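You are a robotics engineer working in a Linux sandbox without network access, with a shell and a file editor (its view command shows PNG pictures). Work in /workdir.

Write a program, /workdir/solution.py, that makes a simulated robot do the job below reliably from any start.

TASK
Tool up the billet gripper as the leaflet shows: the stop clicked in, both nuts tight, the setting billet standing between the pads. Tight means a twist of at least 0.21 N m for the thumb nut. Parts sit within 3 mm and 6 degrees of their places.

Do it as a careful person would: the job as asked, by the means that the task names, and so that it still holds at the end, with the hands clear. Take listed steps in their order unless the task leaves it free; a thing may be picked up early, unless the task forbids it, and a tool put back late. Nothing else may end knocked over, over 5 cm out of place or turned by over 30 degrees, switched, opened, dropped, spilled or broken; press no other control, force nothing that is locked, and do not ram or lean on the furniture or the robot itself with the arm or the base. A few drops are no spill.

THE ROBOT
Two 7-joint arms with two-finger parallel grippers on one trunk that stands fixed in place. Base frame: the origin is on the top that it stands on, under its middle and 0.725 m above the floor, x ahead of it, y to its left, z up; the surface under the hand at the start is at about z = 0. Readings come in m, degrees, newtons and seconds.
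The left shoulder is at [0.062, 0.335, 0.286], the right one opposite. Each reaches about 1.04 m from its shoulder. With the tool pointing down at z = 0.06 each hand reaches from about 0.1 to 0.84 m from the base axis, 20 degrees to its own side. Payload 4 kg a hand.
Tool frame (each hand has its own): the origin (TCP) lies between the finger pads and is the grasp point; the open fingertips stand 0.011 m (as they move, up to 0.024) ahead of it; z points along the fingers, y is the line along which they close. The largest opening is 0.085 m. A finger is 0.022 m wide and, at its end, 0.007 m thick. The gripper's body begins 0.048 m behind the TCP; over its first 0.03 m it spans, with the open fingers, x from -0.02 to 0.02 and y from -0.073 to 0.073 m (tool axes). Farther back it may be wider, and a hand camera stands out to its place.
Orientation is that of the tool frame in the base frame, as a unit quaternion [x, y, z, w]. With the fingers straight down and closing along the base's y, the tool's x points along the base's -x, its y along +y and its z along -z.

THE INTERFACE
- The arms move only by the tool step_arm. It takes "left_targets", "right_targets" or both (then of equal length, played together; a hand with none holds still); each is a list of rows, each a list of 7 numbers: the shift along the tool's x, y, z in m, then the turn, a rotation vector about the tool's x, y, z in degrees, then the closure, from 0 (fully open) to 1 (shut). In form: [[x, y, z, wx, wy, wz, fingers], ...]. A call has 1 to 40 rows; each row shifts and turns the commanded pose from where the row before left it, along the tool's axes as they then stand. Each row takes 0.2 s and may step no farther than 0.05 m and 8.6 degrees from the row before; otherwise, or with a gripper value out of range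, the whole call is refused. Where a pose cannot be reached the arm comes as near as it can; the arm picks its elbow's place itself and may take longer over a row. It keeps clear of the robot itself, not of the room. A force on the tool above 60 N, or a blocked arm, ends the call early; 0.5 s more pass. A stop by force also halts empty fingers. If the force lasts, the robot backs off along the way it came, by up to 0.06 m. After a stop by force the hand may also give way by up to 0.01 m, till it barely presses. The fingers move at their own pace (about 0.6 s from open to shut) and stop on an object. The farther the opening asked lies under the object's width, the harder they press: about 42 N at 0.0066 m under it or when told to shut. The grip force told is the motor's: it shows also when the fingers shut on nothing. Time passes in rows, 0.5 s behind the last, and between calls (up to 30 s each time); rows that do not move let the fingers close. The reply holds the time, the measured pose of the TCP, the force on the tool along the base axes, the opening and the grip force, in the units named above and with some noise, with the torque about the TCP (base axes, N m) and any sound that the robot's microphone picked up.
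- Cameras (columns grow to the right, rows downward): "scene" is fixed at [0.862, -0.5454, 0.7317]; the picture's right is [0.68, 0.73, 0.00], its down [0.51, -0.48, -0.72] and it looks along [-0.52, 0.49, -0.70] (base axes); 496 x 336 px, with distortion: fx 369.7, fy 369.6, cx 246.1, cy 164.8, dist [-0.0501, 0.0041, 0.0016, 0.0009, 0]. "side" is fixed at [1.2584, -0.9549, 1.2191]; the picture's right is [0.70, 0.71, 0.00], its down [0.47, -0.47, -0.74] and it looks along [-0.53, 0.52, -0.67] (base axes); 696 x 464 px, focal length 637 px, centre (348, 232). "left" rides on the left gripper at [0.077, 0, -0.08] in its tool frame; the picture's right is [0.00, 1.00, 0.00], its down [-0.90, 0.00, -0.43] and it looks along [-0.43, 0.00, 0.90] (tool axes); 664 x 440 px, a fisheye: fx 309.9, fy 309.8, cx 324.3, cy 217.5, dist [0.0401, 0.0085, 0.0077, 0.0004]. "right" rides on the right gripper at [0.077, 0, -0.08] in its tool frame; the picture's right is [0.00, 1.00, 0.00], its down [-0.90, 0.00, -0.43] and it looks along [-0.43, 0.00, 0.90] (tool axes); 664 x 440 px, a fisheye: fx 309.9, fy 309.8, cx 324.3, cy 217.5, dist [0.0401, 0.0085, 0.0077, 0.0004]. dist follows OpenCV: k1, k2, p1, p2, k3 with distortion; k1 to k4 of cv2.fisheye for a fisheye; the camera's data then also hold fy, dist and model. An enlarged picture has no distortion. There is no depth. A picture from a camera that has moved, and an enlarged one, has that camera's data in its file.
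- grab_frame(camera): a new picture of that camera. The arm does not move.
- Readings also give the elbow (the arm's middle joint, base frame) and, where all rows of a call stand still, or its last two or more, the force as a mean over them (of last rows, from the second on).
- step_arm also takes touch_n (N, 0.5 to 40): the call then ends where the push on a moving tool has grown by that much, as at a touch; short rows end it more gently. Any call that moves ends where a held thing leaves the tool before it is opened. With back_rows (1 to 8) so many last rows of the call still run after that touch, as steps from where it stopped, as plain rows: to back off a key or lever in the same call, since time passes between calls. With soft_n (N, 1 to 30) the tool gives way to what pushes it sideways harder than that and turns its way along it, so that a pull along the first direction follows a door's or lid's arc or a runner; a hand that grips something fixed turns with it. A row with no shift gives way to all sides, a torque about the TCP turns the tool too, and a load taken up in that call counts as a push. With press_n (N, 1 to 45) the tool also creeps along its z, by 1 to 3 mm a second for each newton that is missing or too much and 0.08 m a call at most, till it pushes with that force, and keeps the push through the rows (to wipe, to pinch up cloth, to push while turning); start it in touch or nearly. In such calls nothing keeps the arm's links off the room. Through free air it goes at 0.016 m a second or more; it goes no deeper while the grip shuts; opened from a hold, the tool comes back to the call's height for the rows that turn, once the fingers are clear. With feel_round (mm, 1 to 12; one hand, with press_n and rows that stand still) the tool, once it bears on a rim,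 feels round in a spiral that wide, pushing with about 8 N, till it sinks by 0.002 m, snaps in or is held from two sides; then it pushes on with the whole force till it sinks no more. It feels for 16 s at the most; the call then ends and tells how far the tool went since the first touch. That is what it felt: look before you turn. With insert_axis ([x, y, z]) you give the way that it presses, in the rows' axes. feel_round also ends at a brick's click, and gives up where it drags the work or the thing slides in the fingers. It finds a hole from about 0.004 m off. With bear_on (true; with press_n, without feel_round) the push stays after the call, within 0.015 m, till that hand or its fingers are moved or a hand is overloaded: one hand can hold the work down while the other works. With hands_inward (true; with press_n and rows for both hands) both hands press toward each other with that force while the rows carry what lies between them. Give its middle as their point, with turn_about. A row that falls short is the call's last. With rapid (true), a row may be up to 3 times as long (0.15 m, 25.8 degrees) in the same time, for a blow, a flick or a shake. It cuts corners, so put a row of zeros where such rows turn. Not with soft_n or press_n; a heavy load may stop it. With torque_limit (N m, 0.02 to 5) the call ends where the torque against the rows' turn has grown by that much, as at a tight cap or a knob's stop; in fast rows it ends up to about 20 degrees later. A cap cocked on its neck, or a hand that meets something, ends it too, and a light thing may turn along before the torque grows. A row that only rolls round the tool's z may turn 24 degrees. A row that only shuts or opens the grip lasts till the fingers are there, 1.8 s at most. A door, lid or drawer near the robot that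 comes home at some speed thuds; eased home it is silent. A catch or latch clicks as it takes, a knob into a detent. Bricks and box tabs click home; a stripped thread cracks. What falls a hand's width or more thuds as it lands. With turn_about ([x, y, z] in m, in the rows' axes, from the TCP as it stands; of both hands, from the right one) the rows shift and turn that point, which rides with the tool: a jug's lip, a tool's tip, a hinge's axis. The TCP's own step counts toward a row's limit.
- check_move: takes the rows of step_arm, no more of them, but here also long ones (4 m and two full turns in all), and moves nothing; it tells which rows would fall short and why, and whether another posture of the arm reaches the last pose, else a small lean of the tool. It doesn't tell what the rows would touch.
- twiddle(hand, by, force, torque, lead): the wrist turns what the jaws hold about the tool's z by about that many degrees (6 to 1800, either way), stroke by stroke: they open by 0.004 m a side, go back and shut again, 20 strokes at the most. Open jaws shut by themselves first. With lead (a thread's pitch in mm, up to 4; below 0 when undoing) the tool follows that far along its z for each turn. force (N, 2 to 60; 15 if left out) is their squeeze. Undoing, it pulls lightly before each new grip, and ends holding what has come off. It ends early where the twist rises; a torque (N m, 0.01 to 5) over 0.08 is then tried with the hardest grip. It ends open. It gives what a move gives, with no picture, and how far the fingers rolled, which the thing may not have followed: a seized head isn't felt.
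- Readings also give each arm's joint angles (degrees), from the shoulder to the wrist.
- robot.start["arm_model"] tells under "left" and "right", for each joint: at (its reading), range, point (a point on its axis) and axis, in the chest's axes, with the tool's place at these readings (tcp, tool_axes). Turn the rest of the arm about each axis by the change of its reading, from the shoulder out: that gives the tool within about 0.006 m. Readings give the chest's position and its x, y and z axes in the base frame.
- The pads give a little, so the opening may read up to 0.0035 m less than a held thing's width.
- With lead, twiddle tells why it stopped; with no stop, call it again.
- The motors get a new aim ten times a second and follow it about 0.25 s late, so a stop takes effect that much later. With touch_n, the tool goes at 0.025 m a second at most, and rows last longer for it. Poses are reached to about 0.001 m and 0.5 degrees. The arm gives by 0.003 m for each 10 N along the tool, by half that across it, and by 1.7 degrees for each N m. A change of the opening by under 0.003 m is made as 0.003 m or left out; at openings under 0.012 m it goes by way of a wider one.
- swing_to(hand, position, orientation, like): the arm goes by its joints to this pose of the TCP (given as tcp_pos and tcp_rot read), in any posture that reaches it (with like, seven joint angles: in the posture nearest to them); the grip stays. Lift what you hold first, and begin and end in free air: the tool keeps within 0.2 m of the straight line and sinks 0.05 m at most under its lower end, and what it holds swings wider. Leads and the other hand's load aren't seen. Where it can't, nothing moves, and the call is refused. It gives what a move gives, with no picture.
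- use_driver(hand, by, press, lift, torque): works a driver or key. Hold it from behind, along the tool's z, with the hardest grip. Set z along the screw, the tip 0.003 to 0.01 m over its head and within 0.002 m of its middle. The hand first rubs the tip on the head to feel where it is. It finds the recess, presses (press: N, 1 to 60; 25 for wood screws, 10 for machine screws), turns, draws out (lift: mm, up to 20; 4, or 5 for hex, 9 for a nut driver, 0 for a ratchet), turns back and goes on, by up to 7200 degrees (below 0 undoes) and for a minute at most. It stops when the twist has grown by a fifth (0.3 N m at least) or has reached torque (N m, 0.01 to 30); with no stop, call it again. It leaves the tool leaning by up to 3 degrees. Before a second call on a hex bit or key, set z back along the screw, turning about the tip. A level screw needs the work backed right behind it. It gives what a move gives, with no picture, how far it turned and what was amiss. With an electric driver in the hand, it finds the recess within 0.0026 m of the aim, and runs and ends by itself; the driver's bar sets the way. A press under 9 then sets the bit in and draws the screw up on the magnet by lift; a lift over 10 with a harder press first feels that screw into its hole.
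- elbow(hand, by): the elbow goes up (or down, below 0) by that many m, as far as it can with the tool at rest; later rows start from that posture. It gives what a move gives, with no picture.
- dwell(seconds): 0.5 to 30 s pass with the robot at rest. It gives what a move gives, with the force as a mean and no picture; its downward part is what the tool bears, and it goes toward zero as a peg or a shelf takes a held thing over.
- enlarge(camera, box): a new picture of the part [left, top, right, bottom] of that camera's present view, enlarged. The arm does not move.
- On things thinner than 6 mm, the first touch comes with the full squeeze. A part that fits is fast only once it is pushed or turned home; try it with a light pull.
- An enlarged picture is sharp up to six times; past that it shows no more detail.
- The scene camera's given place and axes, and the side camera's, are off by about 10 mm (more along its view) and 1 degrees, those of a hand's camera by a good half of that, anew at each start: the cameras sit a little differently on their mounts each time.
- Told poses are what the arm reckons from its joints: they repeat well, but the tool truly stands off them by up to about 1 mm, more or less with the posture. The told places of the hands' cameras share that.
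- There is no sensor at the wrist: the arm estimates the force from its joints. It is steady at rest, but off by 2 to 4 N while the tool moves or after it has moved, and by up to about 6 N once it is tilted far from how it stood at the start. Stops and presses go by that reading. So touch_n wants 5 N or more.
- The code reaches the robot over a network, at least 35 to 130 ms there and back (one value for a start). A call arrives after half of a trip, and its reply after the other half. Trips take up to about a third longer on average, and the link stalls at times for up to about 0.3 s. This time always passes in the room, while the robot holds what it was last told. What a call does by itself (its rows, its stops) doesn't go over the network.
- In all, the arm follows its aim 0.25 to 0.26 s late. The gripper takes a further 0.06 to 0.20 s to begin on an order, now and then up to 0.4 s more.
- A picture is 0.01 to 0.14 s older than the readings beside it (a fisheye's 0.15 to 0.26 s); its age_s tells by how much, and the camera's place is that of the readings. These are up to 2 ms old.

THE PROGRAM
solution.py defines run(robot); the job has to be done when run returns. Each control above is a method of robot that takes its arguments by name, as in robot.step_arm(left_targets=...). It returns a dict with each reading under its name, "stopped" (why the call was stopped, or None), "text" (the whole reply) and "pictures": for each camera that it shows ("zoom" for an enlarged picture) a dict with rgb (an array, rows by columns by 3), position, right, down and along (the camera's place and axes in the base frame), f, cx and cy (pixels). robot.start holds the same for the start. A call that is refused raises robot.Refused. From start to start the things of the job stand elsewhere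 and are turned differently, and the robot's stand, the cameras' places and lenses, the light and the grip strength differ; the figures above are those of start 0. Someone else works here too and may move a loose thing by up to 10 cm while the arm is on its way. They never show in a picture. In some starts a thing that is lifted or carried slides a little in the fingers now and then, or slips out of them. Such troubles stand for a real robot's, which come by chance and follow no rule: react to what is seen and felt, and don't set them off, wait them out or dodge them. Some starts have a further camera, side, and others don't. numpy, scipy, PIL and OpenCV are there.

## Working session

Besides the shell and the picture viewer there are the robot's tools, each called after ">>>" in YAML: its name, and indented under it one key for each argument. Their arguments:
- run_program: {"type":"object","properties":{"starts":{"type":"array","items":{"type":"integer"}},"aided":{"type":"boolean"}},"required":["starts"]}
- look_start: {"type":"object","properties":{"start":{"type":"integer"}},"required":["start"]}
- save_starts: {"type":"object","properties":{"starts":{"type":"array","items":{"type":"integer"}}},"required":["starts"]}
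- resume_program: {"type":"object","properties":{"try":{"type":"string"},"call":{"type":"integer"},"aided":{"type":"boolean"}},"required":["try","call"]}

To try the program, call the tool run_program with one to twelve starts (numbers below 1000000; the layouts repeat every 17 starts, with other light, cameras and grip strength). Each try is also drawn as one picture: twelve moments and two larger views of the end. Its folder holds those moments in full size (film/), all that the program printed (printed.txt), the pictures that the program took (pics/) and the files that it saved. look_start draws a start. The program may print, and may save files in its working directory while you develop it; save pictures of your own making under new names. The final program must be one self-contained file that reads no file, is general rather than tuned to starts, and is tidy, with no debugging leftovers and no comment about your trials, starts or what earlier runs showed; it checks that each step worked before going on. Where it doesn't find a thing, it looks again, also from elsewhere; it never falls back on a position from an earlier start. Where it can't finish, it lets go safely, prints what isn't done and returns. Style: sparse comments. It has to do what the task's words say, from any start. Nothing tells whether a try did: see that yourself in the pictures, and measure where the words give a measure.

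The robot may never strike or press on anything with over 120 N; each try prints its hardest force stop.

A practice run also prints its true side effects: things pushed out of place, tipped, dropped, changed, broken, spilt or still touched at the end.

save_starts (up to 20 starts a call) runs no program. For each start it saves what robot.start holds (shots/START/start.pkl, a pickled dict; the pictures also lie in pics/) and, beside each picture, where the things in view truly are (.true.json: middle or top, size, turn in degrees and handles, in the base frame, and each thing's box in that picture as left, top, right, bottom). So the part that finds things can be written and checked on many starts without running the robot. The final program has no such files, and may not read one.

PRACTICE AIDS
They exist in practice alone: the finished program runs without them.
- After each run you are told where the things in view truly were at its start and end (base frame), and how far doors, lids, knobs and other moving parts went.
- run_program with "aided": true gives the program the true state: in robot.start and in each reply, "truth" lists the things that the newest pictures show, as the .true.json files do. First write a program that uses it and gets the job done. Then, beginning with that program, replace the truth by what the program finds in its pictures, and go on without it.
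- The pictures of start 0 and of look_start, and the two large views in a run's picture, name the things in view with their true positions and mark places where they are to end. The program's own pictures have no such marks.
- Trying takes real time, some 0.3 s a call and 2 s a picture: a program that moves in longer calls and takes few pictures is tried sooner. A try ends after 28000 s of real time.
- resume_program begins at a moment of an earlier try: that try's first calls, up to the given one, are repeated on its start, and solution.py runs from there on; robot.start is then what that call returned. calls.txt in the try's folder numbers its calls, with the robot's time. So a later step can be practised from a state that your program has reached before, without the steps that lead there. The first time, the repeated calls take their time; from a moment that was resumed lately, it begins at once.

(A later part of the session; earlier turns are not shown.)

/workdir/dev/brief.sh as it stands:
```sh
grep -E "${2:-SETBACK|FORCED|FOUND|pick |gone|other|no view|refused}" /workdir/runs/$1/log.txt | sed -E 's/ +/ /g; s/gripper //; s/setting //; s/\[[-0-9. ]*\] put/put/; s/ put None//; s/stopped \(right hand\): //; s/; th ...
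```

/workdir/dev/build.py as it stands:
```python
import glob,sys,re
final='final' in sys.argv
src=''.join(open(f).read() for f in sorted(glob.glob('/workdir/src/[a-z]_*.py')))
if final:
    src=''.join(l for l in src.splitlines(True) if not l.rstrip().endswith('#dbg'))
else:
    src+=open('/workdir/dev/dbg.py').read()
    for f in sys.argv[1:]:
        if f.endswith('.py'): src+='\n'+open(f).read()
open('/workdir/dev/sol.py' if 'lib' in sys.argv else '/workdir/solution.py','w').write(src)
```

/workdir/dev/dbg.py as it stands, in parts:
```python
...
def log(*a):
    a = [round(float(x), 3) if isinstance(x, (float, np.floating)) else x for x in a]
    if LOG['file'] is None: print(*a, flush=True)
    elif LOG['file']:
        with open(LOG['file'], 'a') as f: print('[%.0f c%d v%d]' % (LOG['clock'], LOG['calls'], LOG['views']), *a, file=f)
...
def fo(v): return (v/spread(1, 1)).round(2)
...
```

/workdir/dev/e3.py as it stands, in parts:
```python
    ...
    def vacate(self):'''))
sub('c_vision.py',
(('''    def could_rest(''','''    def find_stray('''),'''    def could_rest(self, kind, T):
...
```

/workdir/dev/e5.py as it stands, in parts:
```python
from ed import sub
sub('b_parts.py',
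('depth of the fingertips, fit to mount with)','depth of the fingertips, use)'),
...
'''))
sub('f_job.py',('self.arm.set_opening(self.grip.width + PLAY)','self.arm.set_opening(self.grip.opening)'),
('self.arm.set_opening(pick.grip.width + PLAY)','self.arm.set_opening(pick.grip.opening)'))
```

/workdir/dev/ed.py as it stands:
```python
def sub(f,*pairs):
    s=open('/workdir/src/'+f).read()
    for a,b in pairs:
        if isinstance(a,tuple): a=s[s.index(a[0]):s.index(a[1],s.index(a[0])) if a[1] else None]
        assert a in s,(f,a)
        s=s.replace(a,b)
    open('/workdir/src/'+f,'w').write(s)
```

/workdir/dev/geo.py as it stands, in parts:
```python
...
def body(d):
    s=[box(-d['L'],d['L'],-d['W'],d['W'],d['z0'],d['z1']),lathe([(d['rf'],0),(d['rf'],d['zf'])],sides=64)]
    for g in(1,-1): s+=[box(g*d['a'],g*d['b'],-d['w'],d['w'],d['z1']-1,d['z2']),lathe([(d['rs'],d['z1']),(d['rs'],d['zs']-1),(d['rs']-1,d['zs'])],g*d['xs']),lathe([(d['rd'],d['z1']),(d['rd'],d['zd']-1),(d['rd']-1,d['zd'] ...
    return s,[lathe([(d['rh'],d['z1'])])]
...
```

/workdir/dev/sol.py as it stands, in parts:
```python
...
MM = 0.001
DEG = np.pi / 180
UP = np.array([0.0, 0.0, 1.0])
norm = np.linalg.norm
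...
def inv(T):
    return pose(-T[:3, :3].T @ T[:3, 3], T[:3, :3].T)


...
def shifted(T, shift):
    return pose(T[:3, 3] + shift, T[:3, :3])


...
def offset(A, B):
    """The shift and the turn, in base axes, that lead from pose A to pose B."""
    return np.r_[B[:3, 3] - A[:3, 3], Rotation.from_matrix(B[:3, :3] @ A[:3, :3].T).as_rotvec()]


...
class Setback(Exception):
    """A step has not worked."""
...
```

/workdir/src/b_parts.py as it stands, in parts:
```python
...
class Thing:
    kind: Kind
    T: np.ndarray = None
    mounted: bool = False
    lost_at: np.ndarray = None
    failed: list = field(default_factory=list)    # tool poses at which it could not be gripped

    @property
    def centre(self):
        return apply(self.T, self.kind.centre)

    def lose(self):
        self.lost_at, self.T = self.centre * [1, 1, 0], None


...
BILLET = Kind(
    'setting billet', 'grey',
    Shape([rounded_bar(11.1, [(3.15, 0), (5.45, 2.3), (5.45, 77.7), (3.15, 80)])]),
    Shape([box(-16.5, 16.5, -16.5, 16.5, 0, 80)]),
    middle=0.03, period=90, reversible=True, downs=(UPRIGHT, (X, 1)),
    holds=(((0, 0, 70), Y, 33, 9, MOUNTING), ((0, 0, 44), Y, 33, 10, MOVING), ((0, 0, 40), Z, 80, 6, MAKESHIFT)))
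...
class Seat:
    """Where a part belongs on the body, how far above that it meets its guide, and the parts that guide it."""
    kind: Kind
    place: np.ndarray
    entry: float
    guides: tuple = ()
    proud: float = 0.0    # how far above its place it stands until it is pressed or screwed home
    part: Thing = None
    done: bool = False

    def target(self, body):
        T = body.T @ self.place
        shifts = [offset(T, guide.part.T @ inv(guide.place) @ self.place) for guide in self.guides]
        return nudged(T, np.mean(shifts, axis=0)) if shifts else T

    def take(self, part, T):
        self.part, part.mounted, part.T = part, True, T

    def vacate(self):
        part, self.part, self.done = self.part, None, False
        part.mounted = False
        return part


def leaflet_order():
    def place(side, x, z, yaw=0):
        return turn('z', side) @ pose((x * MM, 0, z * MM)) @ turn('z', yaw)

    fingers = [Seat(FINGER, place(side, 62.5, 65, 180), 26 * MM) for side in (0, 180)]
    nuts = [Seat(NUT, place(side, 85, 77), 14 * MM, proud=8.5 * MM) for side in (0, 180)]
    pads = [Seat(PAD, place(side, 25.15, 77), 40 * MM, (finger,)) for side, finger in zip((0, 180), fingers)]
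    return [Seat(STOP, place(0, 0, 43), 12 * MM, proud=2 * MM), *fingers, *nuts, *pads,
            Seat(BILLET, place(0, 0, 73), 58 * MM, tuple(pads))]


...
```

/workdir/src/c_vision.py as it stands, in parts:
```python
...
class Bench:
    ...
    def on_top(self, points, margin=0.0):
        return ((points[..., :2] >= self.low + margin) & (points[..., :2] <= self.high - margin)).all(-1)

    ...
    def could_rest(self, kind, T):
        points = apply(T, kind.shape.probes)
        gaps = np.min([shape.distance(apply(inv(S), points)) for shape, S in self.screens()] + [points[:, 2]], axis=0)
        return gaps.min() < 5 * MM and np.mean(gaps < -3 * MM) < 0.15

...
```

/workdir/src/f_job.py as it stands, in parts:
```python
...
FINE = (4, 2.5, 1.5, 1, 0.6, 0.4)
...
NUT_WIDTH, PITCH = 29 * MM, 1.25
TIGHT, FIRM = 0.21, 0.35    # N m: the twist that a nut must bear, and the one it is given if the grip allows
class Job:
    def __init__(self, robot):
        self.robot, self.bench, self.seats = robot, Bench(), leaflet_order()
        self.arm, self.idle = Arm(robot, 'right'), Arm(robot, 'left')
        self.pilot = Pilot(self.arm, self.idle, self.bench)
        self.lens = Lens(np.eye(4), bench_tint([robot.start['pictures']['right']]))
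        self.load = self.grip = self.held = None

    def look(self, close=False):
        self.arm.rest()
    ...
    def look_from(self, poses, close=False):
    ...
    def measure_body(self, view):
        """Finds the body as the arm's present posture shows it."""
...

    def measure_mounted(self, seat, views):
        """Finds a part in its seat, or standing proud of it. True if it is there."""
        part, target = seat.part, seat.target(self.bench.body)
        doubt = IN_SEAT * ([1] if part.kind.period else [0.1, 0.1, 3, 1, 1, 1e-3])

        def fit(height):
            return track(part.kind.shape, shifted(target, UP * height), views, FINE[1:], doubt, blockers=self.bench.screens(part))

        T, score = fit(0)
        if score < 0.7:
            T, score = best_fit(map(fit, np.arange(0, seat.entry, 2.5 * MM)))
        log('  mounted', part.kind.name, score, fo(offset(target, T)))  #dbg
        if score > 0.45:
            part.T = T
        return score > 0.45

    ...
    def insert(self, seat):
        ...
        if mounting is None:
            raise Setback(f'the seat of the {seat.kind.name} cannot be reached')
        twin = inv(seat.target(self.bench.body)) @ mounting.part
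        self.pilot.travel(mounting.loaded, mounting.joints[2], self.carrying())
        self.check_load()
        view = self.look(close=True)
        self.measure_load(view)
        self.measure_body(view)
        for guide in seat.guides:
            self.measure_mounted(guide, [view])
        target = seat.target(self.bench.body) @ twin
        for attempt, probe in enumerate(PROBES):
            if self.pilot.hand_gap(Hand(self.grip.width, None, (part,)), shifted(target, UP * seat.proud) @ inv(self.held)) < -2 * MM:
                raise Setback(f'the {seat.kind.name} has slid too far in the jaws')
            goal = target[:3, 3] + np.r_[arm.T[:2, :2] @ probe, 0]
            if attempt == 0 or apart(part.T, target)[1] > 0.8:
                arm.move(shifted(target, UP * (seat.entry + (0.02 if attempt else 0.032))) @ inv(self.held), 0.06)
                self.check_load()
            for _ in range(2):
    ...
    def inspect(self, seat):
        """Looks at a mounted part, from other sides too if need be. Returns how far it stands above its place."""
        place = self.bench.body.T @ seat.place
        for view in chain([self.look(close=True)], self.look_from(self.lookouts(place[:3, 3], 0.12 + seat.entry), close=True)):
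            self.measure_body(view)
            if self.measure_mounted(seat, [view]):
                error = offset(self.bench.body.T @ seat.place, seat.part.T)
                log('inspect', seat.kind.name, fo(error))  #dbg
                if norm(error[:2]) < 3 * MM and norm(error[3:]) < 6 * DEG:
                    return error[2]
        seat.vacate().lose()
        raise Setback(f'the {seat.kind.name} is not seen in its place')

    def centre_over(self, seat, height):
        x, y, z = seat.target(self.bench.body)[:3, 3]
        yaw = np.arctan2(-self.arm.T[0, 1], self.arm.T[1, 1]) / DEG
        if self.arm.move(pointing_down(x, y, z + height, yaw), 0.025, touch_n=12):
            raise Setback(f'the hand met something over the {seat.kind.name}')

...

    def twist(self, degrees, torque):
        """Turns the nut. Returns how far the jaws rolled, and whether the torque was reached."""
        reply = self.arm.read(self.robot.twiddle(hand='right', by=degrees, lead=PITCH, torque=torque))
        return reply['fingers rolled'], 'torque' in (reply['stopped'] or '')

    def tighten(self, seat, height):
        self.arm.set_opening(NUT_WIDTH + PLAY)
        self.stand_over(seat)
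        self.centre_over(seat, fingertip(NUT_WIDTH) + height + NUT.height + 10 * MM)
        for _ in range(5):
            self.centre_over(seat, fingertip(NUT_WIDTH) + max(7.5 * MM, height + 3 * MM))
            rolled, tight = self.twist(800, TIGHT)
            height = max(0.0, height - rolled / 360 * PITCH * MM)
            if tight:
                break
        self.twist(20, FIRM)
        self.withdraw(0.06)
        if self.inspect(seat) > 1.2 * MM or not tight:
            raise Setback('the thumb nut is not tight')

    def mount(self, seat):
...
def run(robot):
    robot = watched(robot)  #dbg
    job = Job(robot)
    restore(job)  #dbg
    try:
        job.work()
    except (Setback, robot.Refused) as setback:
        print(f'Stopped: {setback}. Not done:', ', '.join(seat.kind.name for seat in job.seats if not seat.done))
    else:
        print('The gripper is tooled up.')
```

```bash
cd /workdir/dev && python3 - <<'E'
from ed import sub
sub('b_parts.py',
 ("""    \"\"\"Where a part belongs on the body, how far above that it meets its guide, and the parts that guide it.\"\"\"
    kind: Kind
    place: np.ndarray
    entry: float
    guides: tuple = ()
    proud: float = 0.0    # how far above its place it stands until it is pressed or screwed home
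""","""    kind: Kind
    place: np.ndarray        # on the body
    entry: float             # how far above its place the part meets its guide
    holder: 'Seat' = None    # the seat of the part that it slides into
    proud: float = 0.0       # how far above its place it stands until it is pressed or screwed home
"""),
 (("        T = body.T @ self.place\n","    def take"),"""        return (self.holder.part.T @ inv(self.holder.place) if self.holder else body.T) @ self.place

"""),
 ("40 * MM, (finger,))","40 * MM, finger)"),
 ("""*fingers, *nuts, *pads,
            Seat(BILLET, place(0, 0, 73), 58 * MM, tuple(pads))]""","""*fingers, *nuts, *pads,
            Seat(BILLET, place(0, 0, 73), 58 * MM)]"""))
sub('c_vision.py',
 ("        return gaps.min() < 5 * MM and np.mean(gaps < -3 * MM) < 0.15",
  "        on_bench = points[:, 2].min() > -4 * MM and self.on_top(points).all()\n        return on_bench and gaps.min() < 5 * MM and np.mean(gaps < -3 * MM) < 0.15"))
sub('f_job.py',
 ("""        for guide in seat.guides:
            self.measure_mounted(guide, [view])
""","""        if seat.holder:
            self.measure_mounted(seat.holder, [view])
"""),
 (("        place = self.bench.body.T @ seat.place\n        for view in chain","    def centre_over"),
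"""        body, seen = self.bench.body, False
        lookouts = self.lookouts((body.T @ seat.place)[:3, 3], 0.12 + seat.entry)
        for view in chain([self.look(close=True)], self.look_from(lookouts, close=True)):
            self.measure_body(view)
            if self.measure_mounted(seat, view):
                error, seen = offset(body.T @ seat.place, seat.part.T), True
                log('inspect', seat.kind.name, fo(error))  #dbg
                if norm(error[:2]) < 2.5 * MM and norm(error[3:]) < 5 * DEG:
                    return error[2]
        part = seat.vacate()
        if not seen:
            part.lose()
        raise Setback(f'the {seat.kind.name} is not in its place')

"""),
 ("self.measure_mounted(seat.holder, [view])","self.measure_mounted(seat.holder, view)"),
 ("def measure_mounted(self, seat, views):","def measure_mounted(self, seat, view):"),
 ("shifted(target, UP * height), views, FINE[1:]","shifted(target, UP * height), [view], FINE[1:]"),
 ("""        if self.inspect(seat) > 1.2 * MM or not tight:
            raise Setback('the thumb nut is not tight')
""","""        if self.inspect(seat) > 1.2 * MM:
            raise Setback('the thumb nut is not down on the finger')
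        if not tight:
            self.doubts.append('a thumb nut is down, but the jaws slipped before it was tight')
"""),
 ("        self.load = self.grip = self.held = None\n","        self.load = self.grip = self.held = None\n        self.doubts = []\n"),
 ("        print('The gripper is tooled up.')","        print('The gripper is tooled up', *job.doubts, sep='; ')"),
)
E
cd /workdir; for r in 011_start34 011_start35 011_start37; do grep -E "inspect thumb|twiddle" runs/$r/log.txt | sed -E 's/ +/ /g' | cut -c1-210; done; grep -h twiddle runs/011_start35/moves.txt | cut -c1-200
```

```text
[341 c192 v38] inspect thumb nut [-0. 0.1 7.76 -0. 0. 0. ]
[407 c196 v38] reply twiddle by=800 lead=1.25 torque=0.21 ['fingers rolled: 800.0', 'strokes: 6']
[469 c198 v38] reply twiddle by=800 lead=1.25 torque=0.21 ['fingers rolled: 800.0', 'strokes: 6']
[524 c200 v38] reply twiddle by=800 lead=1.25 torque=0.21 ['fingers rolled: 542.0', 'strokes: 5', 'stopped: the twist at the wrist rose to the torque asked for']
[535 c201 v38] reply twiddle by=20 lead=1.25 torque=0.3 ['fingers rolled: 1.0', 'strokes: 2', 'stopped: the twist at the wrist rose to the torque asked for']
[538 c204 v39] inspect thumb nut [ 0.08 -0.06 0.35 0. 0. 0. ]
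[580 c232 v44] inspect thumb nut [-0.06 -0.04 8.25 -0. -0. 0. ]
[647 c236 v44] reply twiddle by=800 lead=1.25 torque=0.21 ['fingers rolled: 800.0', 'strokes: 6']
[708 c238 v44] reply twiddle by=800 lead=1.25 torque=0.21 ['fingers rolled: 740.0', 'strokes: 5']
[773 c240 v44] reply twiddle by=800 lead=1.25 torque=0.21 ['fingers rolled: 604.0', 'strokes: 6', 'stopped: the twist at the wrist rose to the torque asked for']
[785 c241 v44] reply twiddle by=20 lead=1.25 torque=0.3 ['fingers rolled: 1.0', 'strokes: 2', 'stopped: the twist at the wrist rose to the torque asked for']
[787 c244 v45] inspect thumb nut [ 0.15 0.07 0.42 -0. 0. -0. ]
[302 c173 v35] inspect thumb nut [-0.01 -0.03 8.15 0. -0. -0. ]
[368 c177 v35] reply twiddle by=800 lead=1.25 torque=0.21 ['fingers rolled: 800.0', 'strokes: 6']
[428 c179 v35] reply twiddle by=800 lead=1.25 torque=0.21 ['fingers rolled: 740.0', 'strokes: 5']
[494 c181 v35] reply twiddle by=800 lead=1.25 torque=0.21 ['fingers rolled: 630.0', 'strokes: 6', 'stopped: the twist at the wrist rose to the torque asked for']
[506 c182 v35] reply twiddle by=20 lead=1.25 torque=0.3 ['fingers rolled: 1.0', 'strokes: 2', 'stopped: the twist at the wrist rose to the torque asked for']
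[508 c185 v36] inspect thumb nut [ 0.11 0. 0.11 -0. 0. 0. ]
[553 c213 v41] inspect thumb nut [-0.01 -0.15 7.84 0. 0. -0. ]
[609 c217 v41] reply twiddle by=800 lead=1.25 torque=0.21 ['fingers rolled: 800.0', 'strokes: 5']
[671 c219 v41] reply twiddle by=800 lead=1.25 torque=0.21 ['fingers rolled: 800.0', 'strokes: 6']
[734 c221 v41] reply twiddle by=800 lead=1.25 torque=0.21 ['fingers rolled: 563.0', 'strokes: 6', 'stopped: the twist at the wrist rose to the torque asked for']
[746 c222 v41] reply twiddle by=20 lead=1.25 torque=0.3 ['fingers rolled: 1.0', 'strokes: 2', 'stopped: the twist at the wrist rose to the torque asked for']
[749 c225 v42] inspect thumb nut [ 0.18 0.14 -0.58 -0. 0. 0. ]
[340 c189 v40] inspect thumb nut [-0.04 0.09 7.45 -0. -0. 0. ]
[406 c193 v40] reply twiddle by=800 lead=1.25 torque=0.21 ['fingers rolled: 800.0', 'strokes: 6']
[467 c195 v40] reply twiddle by=800 lead=1.25 torque=0.21 ['fingers rolled: 800.0', 'strokes: 6']
[522 c197 v40] reply twiddle by=800 lead=1.25 torque=0.21 ['fingers rolled: 552.0', 'strokes: 5', 'stopped: the twist at the wrist rose to the torque asked for']
[534 c198 v40] reply twiddle by=20 lead=1.25 torque=0.3 ['fingers rolled: 1.0', 'strokes: 2', 'stopped: the twist at the wrist rose to the torque asked for']
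[536 c201 v41] inspect thumb nut [-0.05 -0.08 0.04 0. -0. 0. ]
[590 c228 v46] inspect thumb nut [ 0.06 0.03 7.42 -0. 0. -0. ]
[656 c232 v46] reply twiddle by=800 lead=1.25 torque=0.21 ['fingers rolled: 800.0', 'strokes: 6']
[717 c234 v46] reply twiddle by=800 lead=1.25 torque=0.21 ['fingers rolled: 800.0', 'strokes: 5']
[780 c236 v46] reply twiddle by=800 lead=1.25 torque=0.21 ['fingers rolled: 553.0', 'strokes: 6', 'stopped: the twist at the wrist rose to the torque asked for']
[791 c237 v46] reply twiddle by=20 lead=1.25 torque=0.3 ['fingers rolled: 1.0', 'strokes: 2', 'stopped: the twist at the wrist rose to the torque asked for']
[794 c240 v47] inspect thumb nut [ 0.13 0.12 -0.3 -0. 0. -0. ]
177 367.8 twiddle by=800 lead=1.25 torque=0.21 r [315.6 -67.9 108. ] yaw -154.6 tilt 178.9 F [0.3, 1.5, -2.5] Mz -0.02 w 0.0424 0.1 [  80.   31.   48.  119.  -34.   45. -164.] ['fingers rolled: 800.0'
179 427.9 twiddle by=800 lead=1.25 torque=0.21 r [314.5 -67.8 106.2] yaw -175.0 tilt 179.6 F [-1.0, 0.4, -1.1] Mz -0.03 w 0.0424 0.0 [  88.   36.   62.  120.  -43.   50. -175.] ['fingers rolled: 740.0
181 493.8 twiddle by=800 lead=1.25 torque=0.21 r [315.6 -67.6 105.6] yaw -32.3 tilt 179.4 F [-0.3, -0.5, -0.5] Mz 0.01 w 0.0424 0.1 [ 60.  26.  19. 119. -12.  38. -65.] ['fingers rolled: 630.0', 'stro
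182 505.6 twiddle by=20 lead=1.25 torque=0.3 r [315.7 -67.8 105.4] yaw -36.3 tilt 179.5 F [0.4, -0.8, -2.3] Mz 0.02 w 0.0424 0.0 [ 61.  26.  20. 119. -13.  38. -68.] ['fingers rolled: 1.0', 'strokes: 
217 609.1 twiddle by=800 lead=1.25 torque=0.21 r [485.4 -67.5 108.8] yaw -80.2 tilt 179.6 F [0.7, 0.1, -0.8] Mz 0.09 w 0.0432 0.1 [ 50.  40.  31.  92. -24.  54. -91.] ['fingers rolled: 800.0', 'stroke
219 670.8 twiddle by=800 lead=1.25 torque=0.21 r [484.9 -68.  106.1] yaw -160.2 tilt 179.3 F [0.8, 0.8, -1.8] Mz 0.03 w 0.0424 0.0 [  57.   43.   44.   94.  -35.   57. -162.] ['fingers rolled: 800.0',
221 734.5 twiddle by=800 lead=1.25 torque=0.21 r [485.3 -67.6 106.2] yaw -20.7 tilt 179.5 F [-0.9, -2.1, -2.2] Mz -0.03 w 0.0424 0.0 [ 36.  38.   7.  92.  -5.  51. -48.] ['fingers rolled: 563.0', 'str
222 746.1 twiddle by=20 lead=1.25 torque=0.3 r [485.4 -67.8 105.9] yaw -26.2 tilt 179.6 F [-0.6, 0.6, -1.3] Mz 0.11 w 0.0424 0.1 [ 36.  38.   8.  92.  -6.  51. -52.] ['fingers rolled: 1.0', 'strokes: 
```

```bash
cd /workdir/dev && python3 - <<'E'
from ed import sub
sub('f_job.py', ("        if self.inspect(seat) > 1.2 * MM:\n","        if self.inspect(seat) > (2 if tight else 1.2) * MM:\n"))
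E
cd /workdir && cat dev/tplan.py | head -60; python3 dev/build.py lib; python3 dev/build.py final; python3 -m pyflakes solution.py; grep -n "log\b\|LOG\|fmt(" solution.py | head; python3 dev/build.py; cd dev; time python3 tplan.py 2 9 2>&1 | tail -22 | cut -c1-150
```

```text
"""Planner and route check on all layouts, with true places and no robot."""
from tsurvey import *
import sol
def layout(s):
    st=pickle.load(open(f'/workdir/shots/{s}/start.pkl','rb'))
    class R: start=st
    job=Job(R);b=job.bench
    cache=f'/workdir/shots/{s}/body.npy'
    if not os.path.exists(cache):
        p=st['pictures'];V=[View(p[a.side],Lens(np.eye(4),bench_tint([p[a.side]])),a.T,a.width) for a in (job.arm,job.idle)]
        grid,maps=b.colour_maps(V,'grey',.05);mean=maps.sum(0)/np.maximum(np.abs(maps).sum(0),1)
        long=s in(2,4,12)
        mean[(np.abs(grid[...,1]+.068)>.06) if not long else (np.abs(grid[...,0]-.21)>.09)]=-1
        g=match_rectangles(mean,grid,[(-0.135,0.135,-0.065,0.065,-0.6),(-0.105,0.105,-0.033,0.033,1)],[90*long],1)[0]
        np.save(cache,g)
    b.body.T=np.load(cache)
    if s not in(2,4,12): b.body.T[:2,3]=round(b.body.T[0,3]/.05)*.05,-.068;b.low,b.high,b.wall=np.array([-.1,-.38]),np.array([1.12,.44]),(1,.44)
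    else: b.body.T[:2,3]={2:(.232,.05),4:(.182,0),12:(.232,.1)}[s];w=b.body.T[0,3]+.51;b.low,b.high,b.wall=np.array([w-.82,-.62]),np.array([w,.62]),(0,w)
    for t in truth(s):
        T=pose([*t['centre'][:2],0])@turn('z',t['yaw']+180*(t['name']=='gripper finger'))
        if t['name']=='leaflet' and norm(T[:2,3]-b.body.T[:2,3])<.45: b.leaflet.T=T
        if 'tray' in t['name']: b.tray.T=T
        for p in b.missing():
            if p.kind.name==t['name']: p.T=T;break
    def put(arm,T,q): arm.T,arm.joints=T,q
    T=pointing_down(.45,.27,.42,20) if b.wall[0] else pointing_down(.33,.6,.45,60)
    put(job.idle,T,job.idle.inverse(T)[0])
    T=pointing_down(.56,-.1,.33,90);put(job.arm,T,job.arm.inverse(T)[0])
    job.time=0
    def swing(T,q): job.time+=1.25+np.abs(q-job.arm.joints).max()/20;job.n+=1;put(job.arm,T,q)
    job.arm.swing=swing;job.n=0
    return job
def dry(job,seat):
    b=job.bench;o=''
    for _ in range(5):
        plans=[(p,*pl) for p in b.parts if p.kind is seat.kind and not p.mounted and (pl:=Planner(job.pilot,p,seat).plan(p.T))]
        if not plans: raise Setback(o+' noplan')
        part,pick,put=min(plans,key=lambda pl:pl[1].cost+10*(pl[2] is not None))
        job.arm.width=pick.grip.width+PLAY;job.n=0
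        job.pilot.travel(pick.empty,pick.joints[1])
        o+='%.0fmm'%(job.pilot.hand_gap(Hand(job.arm.width,None,(part,)),pick.tool)/MM)+('/%.0f>%.0f'%(lean_of(pick.tool),lean_of(put.tool)) if put else '/%.0f'%lean_of(pick.tool) if lean_of(pick.tool)>5 else '')+'+'*(job.n-1)
        job.load,job.grip,job.held=part,pick.grip,inv(pick.grip.tool);job.n=0;job.arm.T,job.arm.joints=pick.loaded,pick.joints[2]
        to=put or Planner(job.pilot,part,seat).at_seat(job.grip)
        job.pilot.travel(to.loaded,to.joints[2],job.carrying());job.arm.T,job.arm.joints=to.empty,to.joints[1];o+='^'*(job.n-1)+' ';part.T=to.part
        if not put: break
    part.T=seat.target(b.body);part.mounted=True;seat.part=part
    return o
if __name__=='__main__':
  LOG['file']=''
  for s in map(int,sys.argv[1:]):
    job=layout(s);t=time.time();o=[]
    L=job.lookouts(job.bench.body.centre,.15)
    for T in L: job.pilot.travel(T)
    for seat in job.seats:
        try: o.append(seat.kind.name.split()[1][:3]+' '+dry(job,seat))
        except Setback as e: o.append('FAIL %s %s'%(seat.kind.name,e));break
    print(s,job.bench.body.T[:2,3],len(L),'| '.join(o),'swing %.0fs cpu %.0fs'%(job.time,time.time()-t),flush=True)
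348:    level = np.log(cv2.GaussianBlur(rgb.astype(np.float32), (0, 0), 0.8) + 15)
2 [0.23 0.05] 4 sto 12mm | fin 49mm | fin 3mm/15+^ | nut 27mm/15+^ | nut 15mm/15+ | pad 11mm+^ | pad 8mm+^ | bil 55mm/15^  swing 138s cpu 14s
9 [ 0.5  -0.07] 4 sto 34mm^ | fin 47mm/15^^ | fin 7mm+ | nut 27mm/15 | nut 24mm/15++^ | pad 37mm^ | pad 7mm/15+^^ | bil 66mm/15+  swing 147s cpu 25s
python3.13: No module named pyflakes

real	0m40.193s
user	0m39.797s
sys	0m0.115s
```

```bash
cd /workdir && cp -r src dev/src_v3 && tail -3 solution.py
```

```text
    lost = job.bench.missing(); _search(job)
    for p in lost: log('FOUND', p.kind.name, fmt(p.T), 'centre', None if p.T is None else p.centre / MM, 'truth', [(t.get('centre'), t.get('tilt')) for t in LOG.get('truth') or [] if t.get('name') == p.kind.name])
Job.search = _search2
```

>>> run_program:
  starts: [53,56,57,58,59,60]

```text
start 53: the program ran to its end; ended at 881 s after 294 calls; force stops 0; side effects: none; picture: runs/013_start53/film.png
truly, at the start (base frame, m): gripper finger middle [0.247, -0.101, 0.026], turned -172.0 degrees; jaw pad middle [0.086, 0.114, 0.027], turned 146.0 degrees; gripper finger middle [0.367, -0.208, 0.026], turned -132.0 degrees; jaw pad middle [0.12, -0.039, 0.027], turned 8.0 degrees; setting billet middle [0.215, -0.23, 0.04], turned -94.0 degrees; thumb nut middle [0.262, 0.231, 0.009], turned 10.0 degrees; thumb nut middle [0.158, -0.152, 0.009], turned 146.0 degrees; end stop middle [0.342, 0.272, 0.015], turned 23.0 degrees; leaflet middle [0.547, 0.081, 0.133], turned -69.0 degrees; red scrap tray middle [0.268, -0.5, 0.015], turned -90.0 degrees
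truly, at the end (base frame, m): gripper finger middle [0.232, -0.012, 0.091], turned -90.0 degrees; jaw pad middle [0.232, 0.026, 0.104], turned -90.0 degrees; gripper finger middle [0.232, 0.112, 0.091], turned 90.0 degrees; jaw pad middle [0.232, 0.075, 0.104], turned 90.0 degrees; setting billet middle [0.231, 0.05, 0.113], turned -180.0 degrees; thumb nut middle [0.232, 0.135, 0.085], turned 146.0 degrees; thumb nut middle [0.232, -0.035, 0.085], turned -1.0 degrees; end stop middle [0.232, 0.05, 0.058], turned 14.0 degrees; leaflet middle [0.547, 0.081, 0.133], turned -69.0 degrees
The gripper is tooled up

start 56: the program ran to its end; ended at 927 s after 314 calls; force stops 0; side effects: none; picture: runs/013_start56/film.png
truly, at the start (base frame, m): gripper finger middle [0.25, -0.192, 0.026], turned 162.0 degrees; jaw pad middle [0.533, -0.189, 0.027], turned 24.0 degrees; gripper finger middle [0.825, -0.004, 0.026], turned -94.0 degrees; jaw pad middle [0.637, -0.054, 0.027], turned -4.0 degrees; setting billet middle [0.743, -0.157, 0.04], turned -33.0 degrees; thumb nut middle [0.377, -0.072, 0.009], turned 117.0 degrees; thumb nut middle [0.635, -0.124, 0.009], turned -115.0 degrees; end stop middle [0.179, -0.069, 0.015], turned 65.0 degrees; leaflet middle [0.482, 0.135, 0.133], turned 6.0 degrees
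truly, at the end (base frame, m): gripper finger middle [0.563, -0.068, 0.091], turned 0.0 degrees; jaw pad middle [0.475, -0.067, 0.104], turned -180.0 degrees; gripper finger middle [0.438, -0.068, 0.091], turned -180.0 degrees; jaw pad middle [0.525, -0.068, 0.104], turned 1.0 degrees; setting billet middle [0.5, -0.068, 0.113], turned 0.0 degrees; thumb nut middle [0.415, -0.068, 0.085], turned 167.0 degrees; thumb nut middle [0.585, -0.068, 0.085], turned -65.0 degrees; end stop middle [0.5, -0.068, 0.058], turned 26.0 degrees; leaflet middle [0.482, 0.135, 0.133], turned 6.0 degrees
The gripper is tooled up

start 57: the program ran to its end; ended at 852 s after 296 calls; force stops 0; side effects: none; picture: runs/013_start57/film.png
truly, at the start (base frame, m): gripper finger middle [0.348, 0.001, 0.026], turned -121.0 degrees; jaw pad middle [0.361, -0.094, 0.027], turned 35.0 degrees; gripper finger middle [0.581, -0.179, 0.026], turned -168.0 degrees; jaw pad middle [0.657, -0.21, 0.027], turned -9.0 degrees; setting billet middle [0.805, -0.052, 0.04], turned -3.0 degrees; thumb nut middle [0.267, -0.182, 0.009], turned 56.0 degrees; thumb nut middle [0.665, -0.047, 0.009], turned -157.0 degrees; end stop middle [0.203, -0.168, 0.015], turned 138.0 degrees; leaflet middle [0.505, 0.268, 0.133], turned -6.0 degrees
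truly, at the end (base frame, m): gripper finger middle [0.438, -0.068, 0.091], turned 180.0 degrees; jaw pad middle [0.525, -0.068, 0.104], turned 0.0 degrees; gripper finger middle [0.562, -0.067, 0.091], turned 1.0 degrees; jaw pad middle [0.475, -0.068, 0.104], turned 180.0 degrees; setting billet middle [0.5, -0.068, 0.113], turned 0.0 degrees; thumb nut middle [0.585, -0.068, 0.085], turned 62.0 degrees; thumb nut middle [0.415, -0.068, 0.085], turned -178.0 degrees; end stop middle [0.5, -0.068, 0.058], turned 125.0 degrees; leaflet middle [0.505, 0.268, 0.133], turned -6.0 degrees
The gripper is tooled up

start 58: the program ran to its end; ended at 1064 s after 381 calls; force stops 0; side effects: none; picture: runs/013_start58/film.png
truly, at the start (base frame, m): gripper finger middle [0.31, 0.079, 0.026], turned 22.0 degrees; jaw pad middle [0.319, -0.026, 0.027], turned -160.0 degrees; gripper finger middle [0.462, -0.188, 0.026], turned -69.0 degrees; jaw pad middle [0.578, 0.021, 0.027], turned -24.0 degrees; setting billet middle [0.794, -0.179, 0.04], turned -32.0 degrees; thumb nut middle [0.312, -0.116, 0.009], turned 125.0 degrees; thumb nut middle [0.717, -0.198, 0.009], turned -6.0 degrees; end stop middle [0.173, -0.121, 0.015], turned 151.0 degrees; leaflet middle [0.555, 0.242, 0.133], turned 2.0 degrees
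truly, at the end (base frame, m): gripper finger middle [0.563, -0.068, 0.091], turned 0.0 degrees; jaw pad middle [0.525, -0.068, 0.104], turned 0.0 degrees; gripper finger middle [0.438, -0.067, 0.091], turned -180.0 degrees; jaw pad middle [0.475, -0.067, 0.104], turned 180.0 degrees; setting billet middle [0.5, -0.068, 0.113], turned 0.0 degrees; thumb nut middle [0.415, -0.068, 0.085], turned 76.0 degrees; thumb nut middle [0.585, -0.068, 0.085], turned -15.0 degrees; end stop middle [0.5, -0.068, 0.058], turned 93.0 degrees; leaflet middle [0.555, 0.242, 0.133], turned 2.0 degrees
The gripper is tooled up

start 59: the program ran to its end; ended at 887 s after 290 calls; force stops 0; side effects: none; picture: runs/013_start59/film.png
truly, at the start (base frame, m): gripper finger middle [0.182, -0.026, 0.026], turned -9.0 degrees; jaw pad middle [0.444, -0.118, 0.027], turned 95.0 degrees; gripper finger middle [0.543, 0.054, 0.026], turned 122.0 degrees; jaw pad middle [0.558, -0.228, 0.027], turned -34.0 degrees; setting billet middle [0.725, -0.032, 0.04], turned 21.0 degrees; thumb nut middle [0.379, -0.137, 0.009], turned 97.0 degrees; thumb nut middle [0.719, -0.244, 0.009], turned -20.0 degrees; end stop middle [0.301, -0.142, 0.015], turned 100.0 degrees; leaflet middle [0.509, 0.242, 0.133], turned 8.0 degrees
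truly, at the end (base frame, m): gripper finger middle [0.438, -0.067, 0.091], turned -180.0 degrees; jaw pad middle [0.525, -0.068, 0.104], turned 0.0 degrees; gripper finger middle [0.563, -0.068, 0.091], turned 0.0 degrees; jaw pad middle [0.476, -0.068, 0.104], turned -180.0 degrees; setting billet middle [0.5, -0.069, 0.113], turned 0.0 degrees; thumb nut middle [0.585, -0.068, 0.085], turned -132.0 degrees; thumb nut middle [0.415, -0.068, 0.085], turned -25.0 degrees; end stop middle [0.5, -0.068, 0.058], turned 86.0 degrees; leaflet middle [0.509, 0.242, 0.133], turned 8.0 degrees
The gripper is tooled up

start 60: the program ran to its end; ended at 946 s after 351 calls; force stops 0; side effects: none; picture: runs/013_start60/film.png
truly, at the start (base frame, m): gripper finger middle [0.492, -0.254, 0.026], turned 91.0 degrees; jaw pad middle [0.324, -0.057, 0.027], turned 171.0 degrees; gripper finger middle [0.614, 0.013, 0.026], turned 48.0 degrees; jaw pad middle [0.598, -0.161, 0.027], turned 17.0 degrees; setting billet middle [0.795, -0.092, 0.04], turned -22.0 degrees; thumb nut middle [0.261, -0.149, 0.009], turned 114.0 degrees; thumb nut middle [0.712, -0.038, 0.009], turned 111.0 degrees; end stop middle [0.251, 0.041, 0.015], turned 112.0 degrees; leaflet middle [0.43, 0.257, 0.133], turned -16.0 degrees
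truly, at the end (base frame, m): gripper finger middle [0.437, -0.067, 0.091], turned 180.0 degrees; jaw pad middle [0.475, -0.067, 0.104], turned -180.0 degrees; gripper finger middle [0.563, -0.068, 0.091], turned 0.0 degrees; jaw pad middle [0.525, -0.068, 0.104], turned 0.0 degrees; setting billet middle [0.501, -0.068, 0.113], turned -180.0 degrees; thumb nut middle [0.585, -0.068, 0.085], turned 142.0 degrees; thumb nut middle [0.415, -0.068, 0.085], turned 101.0 degrees; end stop middle [0.5, -0.068, 0.058], turned 79.0 degrees; leaflet middle [0.43, 0.257, 0.133], turned -16.0 degrees
The gripper is tooled up
```

```bash
cd /workdir; cat dev/nutturn.py; for r in 53 56 57 58 59 60; do echo "== $r"; sh dev/brief.sh 013_start$r "SETBACK|FOUND|gone|other|no view|refused|by=20 |inserted [1-9]"; python3 dev/nutturn.py 013_start$r; done
```

```text
"""Tool yaw summed over the time a nut is held before it is screwed."""
import re,sys
for d in sys.argv[1:]:
    held=False;tot=0;out=[];first=None
    for l in open(f'/workdir/runs/{d}/moves.txt'):
        m=re.search(r' r \[(.*?)\] yaw (\S+) .* w (\S+) (\S+) ',l)
        if not m: continue
        yaw,w,f=map(float,m.groups()[1:]);h=f>8 and .027<w<.031
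        if h and held: tot+=(yaw-last+180)%360-180
        if h and first is None: first=m.group(1).split()[:2]
        held,last=h,yaw
        if h: F=f
        if 'twiddle' in l and first: out.append((first,round(tot,1),F));tot=0;first=None
    print(d,out)
== 53
[479 c157 v31] reply twiddle by=20 lead=1.25 torque=0.35 ['fingers rolled: 20.0', 'strokes: 1']
[530 c193 v38] inserted 1 [ 0.31 -0.62 8.01 0.14 -0.04 -0.33]
[738 c206 v39] reply twiddle by=20 lead=1.25 torque=0.35 ['fingers rolled: 7.0', 'strokes: 2', 'stopped: the twist at the wrist rose to the torque asked for']
013_start53 [(['260.5', '236.3'], 153.6, 38.5), (['158.7', '-148.1'], -124.9, 38.5)]
== 56
[136 c66 v16] inserted 1 [ 0.23 0.31 2.23 0.08 -0.14 -0.19]
[531 c187 v36] reply twiddle by=20 lead=1.25 torque=0.35 ['fingers rolled: 1.0', 'strokes: 2', 'stopped: the twist at the wrist rose to the torque asked for']
[563 c204 v39] swing refused it found no way there; nothing moved [ 18. 24.5 -38.9 118.4 43.4 40.7 93.9] [ 34.09 18.45 -0. 119.22 -18.47 32.26 -124.3 ]
[794 c229 v42] reply twiddle by=20 lead=1.25 torque=0.35 ['fingers rolled: 1.0', 'strokes: 2', 'stopped: the twist at the wrist rose to the torque asked for']
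013_start56 [(['638.', '-127.5'], 75.5, 37.1), (['372.', '-71.2'], -285.4, 36.6)]
== 57
[450 c160 v31] reply twiddle by=20 lead=1.25 torque=0.35 ['fingers rolled: 20.0', 'strokes: 1']
[694 c201 v37] reply twiddle by=20 lead=1.25 torque=0.35 ['fingers rolled: 20.0', 'strokes: 2']
013_start57 [(['665.4', '-47.'], -0.8, 25.6), (['271.4', '-181.4'], 26.9, 25.4)]
== 58
[158 c79 v18] SETBACK a swing was stopped: the held thing left the tool
[180 c93 v21] FOUND finger [ 419.8 -166.3 18.7] yaw 131.8 tilt 90.0 centre [ 400.45 -183.58 18.7 ] truth []
[293 c151 v31] SETBACK a swing was stopped: the held thing left the tool
[316 c165 v34] FOUND finger [ 584.4 -174.3 18.6] yaw -45.3 tilt 90.0 centre [ 565.93 -192.61 18.59] truth []
[670 c250 v47] reply twiddle by=20 lead=1.25 torque=0.35 ['fingers rolled: 1.0', 'strokes: 2', 'stopped: the twist at the wrist rose to the torque asked for']
[906 c290 v53] reply twiddle by=20 lead=1.25 torque=0.35 ['fingers rolled: 1.0', 'strokes: 2', 'stopped: the twist at the wrist rose to the torque asked for']
013_start58 [(['717.', '-197.3'], 11.6, 26.9), (['311.9', '-116.6'], -28.4, 26.9)]
== 59
[469 c157 v31] reply twiddle by=20 lead=1.25 torque=0.35 ['fingers rolled: 0.0', 'strokes: 2', 'stopped: the twist at the wrist rose to the torque asked for']
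[721 c198 v37] reply twiddle by=20 lead=1.25 torque=0.35 ['fingers rolled: 2.0', 'strokes: 2', 'stopped: the twist at the wrist rose to the torque asked for']
013_start59 [(['720.1', '-243.2'], 17.5, 36.1), (['376.3', '-141.8'], 151.9, 36.2)]
== 60
[470 c160 v31] reply twiddle by=20 lead=1.25 torque=0.35 ['fingers rolled: 20.0', 'strokes: 2']
[713 c201 v37] reply twiddle by=20 lead=1.25 torque=0.35 ['fingers rolled: 20.0', 'strokes: 1']
[799 c267 v49] inserted 1 [ 0.94 -0.06 1.62 0.33 0.08 -0.03]
[829 c289 v53] SETBACK the billet is not in the jaws
[851 c302 v56] FOUND billet [ 437.3 -229. 15.5] yaw 105.2 tilt 90.0 centre [ 461.49 -197.13 15.5 ] truth []
[880 c316 v58] swing refused it found no way there; nothing moved [ -3.4 11.7 0.9 128.3 -50.7 33.7 -81.1] [-15.63 58.19 0. 79.01 -37.33 93.08 151.59]
013_start60 [(['712.6', '-37.6'], 8.3, 23.5), (['264.1', '-149.7'], 47.1, 23.9)]
```

View /workdir/runs/013_start53/film.png

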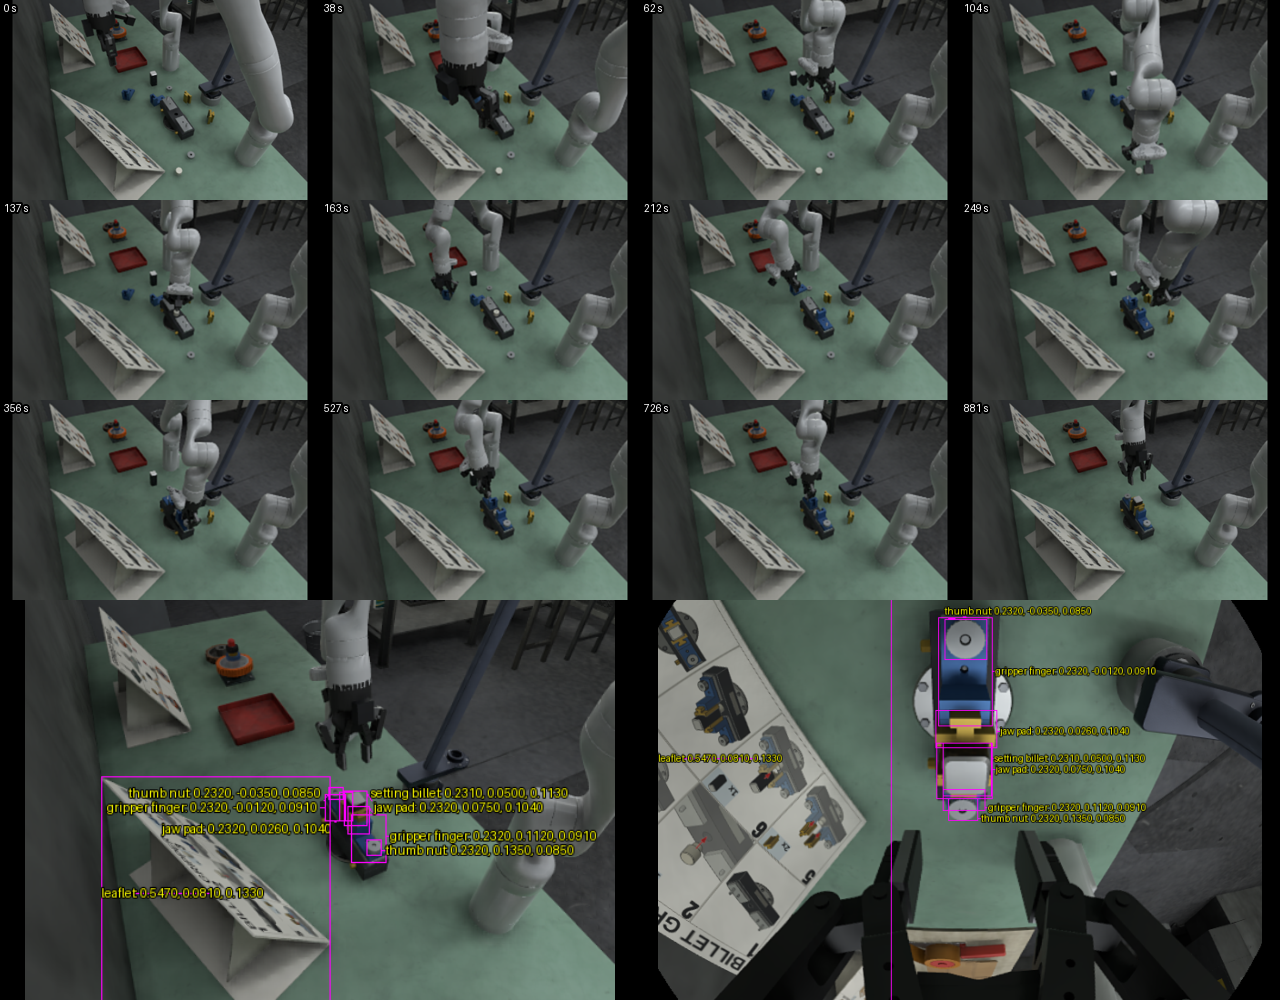

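```bash
cd /workdir && for r in 53 57 60; do echo == $r; grep -h twiddle runs/013_start$r/moves.txt | sed -E 's/ +/ /g; s/lead=1.25 //; s/stopped: the twist at the wrist rose to the//' | cut -c1-230; done
```

```text
== 53
152 356.5 twiddle by=800 torque=0.21 r [231.8 135. 109.1] yaw -5.4 tilt 179.3 F [-1.2, 0.8, -1.1] Mz 0.03 w 0.0428 0.0 [ 76. 38. 9. 92. -6. 51. -70.] ['fingers rolled: 800.0', 'strokes: 6']
154 418.8 twiddle by=800 torque=0.21 r [231.9 134.9 106.1] yaw -85.6 tilt 179.6 F [-1.4, -0.2, 0.9] Mz 0.02 w 0.044 0.1 [ 86. 39. 26. 93. -21. 53. -138.] ['fingers rolled: 800.0', 'strokes: 6']
156 473.2 twiddle by=800 torque=0.21 r [231.9 134.7 106.5] yaw -60.4 tilt 179.2 F [-0.9, 1.5, -1.1] Mz 0.08 w 0.044 0.0 [ 81. 38. 18. 93. -14. 52. -118.] ['fingers rolled: 541.0', 'strokes: 5', ' torque asked for']
157 479.0 twiddle by=20 torque=0.35 r [231.8 134.5 106.6] yaw -80.3 tilt 179.3 F [0.2, 0.2, 1.0] Mz 0.0 w 0.0432 0.1 [ 84. 39. 24. 93. -18. 53. -134.] ['fingers rolled: 20.0', 'strokes: 1']
201 599.8 twiddle by=800 torque=0.21 r [231.9 -35.5 108. ] yaw -125.8 tilt 179.5 F [0.2, -0.7, 0.5] Mz -0.04 w 0.0432 0.0 [ 85. 24. 34. 124. -23. 38. -161.] ['fingers rolled: 800.0', 'strokes: 6']
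203 670.9 twiddle by=800 torque=0.21 r [232.1 -35.2 105.7] yaw -26.1 tilt 179.4 F [-0.7, 0.6, -0.7] Mz 0.06 w 0.0432 0.1 [ 64. 23. 7. 122. -5. 36. -80.] ['fingers rolled: 800.0', 'strokes: 6']
205 726.5 twiddle by=800 torque=0.21 r [232.1 -35.1 107.7] yaw -8.8 tilt 179.5 F [0.6, 0.3, -1.1] Mz 0.03 w 0.0423 0.1 [ 62. 23. 3. 122. -1. 36. -67.] ['fingers rolled: 570.0', 'strokes: 6', ' torque asked for']
206 738.2 twiddle by=20 torque=0.35 r [232.1 -35.2 107.7] yaw -15.5 tilt 179.6 F [1.4, 0.7, -0.7] Mz 0.02 w 0.0423 0.1 [ 63. 22. 5. 122. -3. 35. -72.] ['fingers rolled: 7.0', 'strokes: 2', ' torque asked for']
== 57
155 328.2 twiddle by=800 torque=0.21 r [414.9 -67.9 110.1] yaw -50.3 tilt 179.4 F [0.7, -1.1, 0.4] Mz -0.05 w 0.0436 0.0 [ 52. 32. 23. 105. -17. 45. -71.] ['fingers rolled: 800.0', 'strokes: 6']
157 389.9 twiddle by=800 torque=0.21 r [414.9 -68.3 106.6] yaw -130.7 tilt 179.5 F [-0.3, -0.9, -1.2] Mz 0.04 w 0.0424 0.0 [ 64. 36. 41. 106. -31. 49. -138.] ['fingers rolled: 800.0', 'strokes: 6']
159 444.7 twiddle by=800 torque=0.21 r [415. -68.4 106.2] yaw -100.2 tilt 179.3 F [0.9, -0.6, 1.2] Mz -0.19 w 0.0424 0.1 [ 59. 35. 35. 106. -27. 48. -111.] ['fingers rolled: 551.0', 'strokes: 5', ' torque asked for']
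160 450.5 twiddle by=20 torque=0.35 r [415.1 -68.3 106.1] yaw -120.5 tilt 179.3 F [0.6, -0.9, -1.2] Mz -0.13 w 0.0432 0.2 [ 63. 36. 40. 106. -31. 49. -128.] ['fingers rolled: 20.0', 'strokes: 1']
196 565.0 twiddle by=800 torque=0.21 r [584.9 -67.8 109. ] yaw -50.1 tilt 179.4 F [2.3, 1.4, -0.7] Mz 0.04 w 0.0436 0.0 [ 33. 48. 14. 72. -12. 62. -68.] ['fingers rolled: 800.0', 'strokes: 6']
198 626.9 twiddle by=800 torque=0.21 r [584.7 -68. 106.2] yaw -130.2 tilt 179.1 F [2.0, -0.1, 1.4] Mz 0.11 w 0.0436 0.0 [ 42. 50. 32. 74. -27. 63. -138.] ['fingers rolled: 800.0', 'strokes: 6']
200 681.4 twiddle by=800 torque=0.21 r [585. -67.8 105.8] yaw -99.0 tilt 179.5 F [-0.2, -0.5, 0.7] Mz -0.05 w 0.0424 0.0 [ 38. 49. 24. 72. -21. 63. -111.] ['fingers rolled: 532.0', 'strokes: 5', ' torque asked for']
201 694.5 twiddle by=20 torque=0.35 r [585. -67.9 105.6] yaw -121.4 tilt 179.6 F [-0.4, -1.4, 0.3] Mz -0.03 w 0.0432 0.2 [ 41. 50. 29. 72. -25. 64. -131.] ['fingers rolled: 20.0', 'strokes: 2']
== 60
155 340.2 twiddle by=800 torque=0.21 r [415.3 -68.4 108.8] yaw -49.8 tilt 179.5 F [-0.9, 0.1, 0.3] Mz 0.07 w 0.0439 0.0 [ 51. 32. 22. 105. -16. 45. -71.] ['fingers rolled: 800.0', 'strokes: 6']
157 402.5 twiddle by=800 torque=0.21 r [415.7 -67.4 106.7] yaw -130.1 tilt 179.5 F [-1.7, -2.1, -1.1] Mz 0.1 w 0.0439 0.0 [ 63. 36. 40. 105. -31. 50. -137.] ['fingers rolled: 800.0', 'strokes: 6']
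159 457.2 twiddle by=800 torque=0.21 r [415.2 -68. 106.5] yaw -121.7 tilt 179.7 F [-1.5, -3.8, -1.3] Mz 0.01 w 0.0437 0.0 [ 64. 37. 42. 105. -32. 51. -128.] ['fingers rolled: 552.0', 'strokes: 5', ' torque asked for']
160 469.6 twiddle by=20 torque=0.35 r [415.5 -67.6 106.5] yaw -143.9 tilt 179.6 F [-1.6, -2.1, -0.6] Mz -0.04 w 0.0432 0.2 [ 66. 38. 46. 105. -35. 52. -148.] ['fingers rolled: 20.0', 'strokes: 2']
196 582.6 twiddle by=800 torque=0.21 r [584.8 -67.5 108. ] yaw -49.9 tilt 179.4 F [-2.5, -1.8, -1.5] Mz 0.07 w 0.0423 0.1 [ 34. 48. 14. 72. -11. 61. -69.] ['fingers rolled: 800.0', 'strokes: 6']
198 644.2 twiddle by=800 torque=0.21 r [584.6 -67.8 104.5] yaw -130.4 tilt 179.5 F [-1.9, -2.1, -2.4] Mz 0.04 w 0.0423 0.0 [ 43. 50. 32. 73. -27. 64. -138.] ['fingers rolled: 800.0', 'strokes: 6']
200 707.4 twiddle by=800 torque=0.21 r [585.6 -67.8 105.6] yaw 10.4 tilt 179.8 F [-1.3, -2.2, -1.2] Mz 0.05 w 0.0423 0.1 [ 25. 48. -2. 71. 2. 61. -17.] ['fingers rolled: 571.0', 'strokes: 6', ' torque asked for']
201 713.1 twiddle by=20 torque=0.35 r [585.6 -68. 105.4] yaw -9.5 tilt 179.8 F [-1.4, -2.4, -2.8] Mz 0.02 w 0.0432 0.0 [ 28. 48. 2. 71. -2. 61. -34.] ['fingers rolled: 20.0', 'strokes: 1']
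```

```bash
cd /workdir/dev && python3 - <<'E'
from ed import sub
sub('f_job.py',
("    def twist(self, degrees, torque):","    def twist(self, degrees, torque, squeeze):"),
("lead=PITCH, torque=torque))","lead=PITCH, torque=torque, force=squeeze))"),
("self.twist(800, TIGHT)","self.twist(800, TIGHT, 15)"),
("        self.twist(20, FIRM)\n","        tight |= self.twist(30, FIRM, 60)[1]\n"))
E
cd /workdir && python3 dev/build.py
```

```text
(no output)
```

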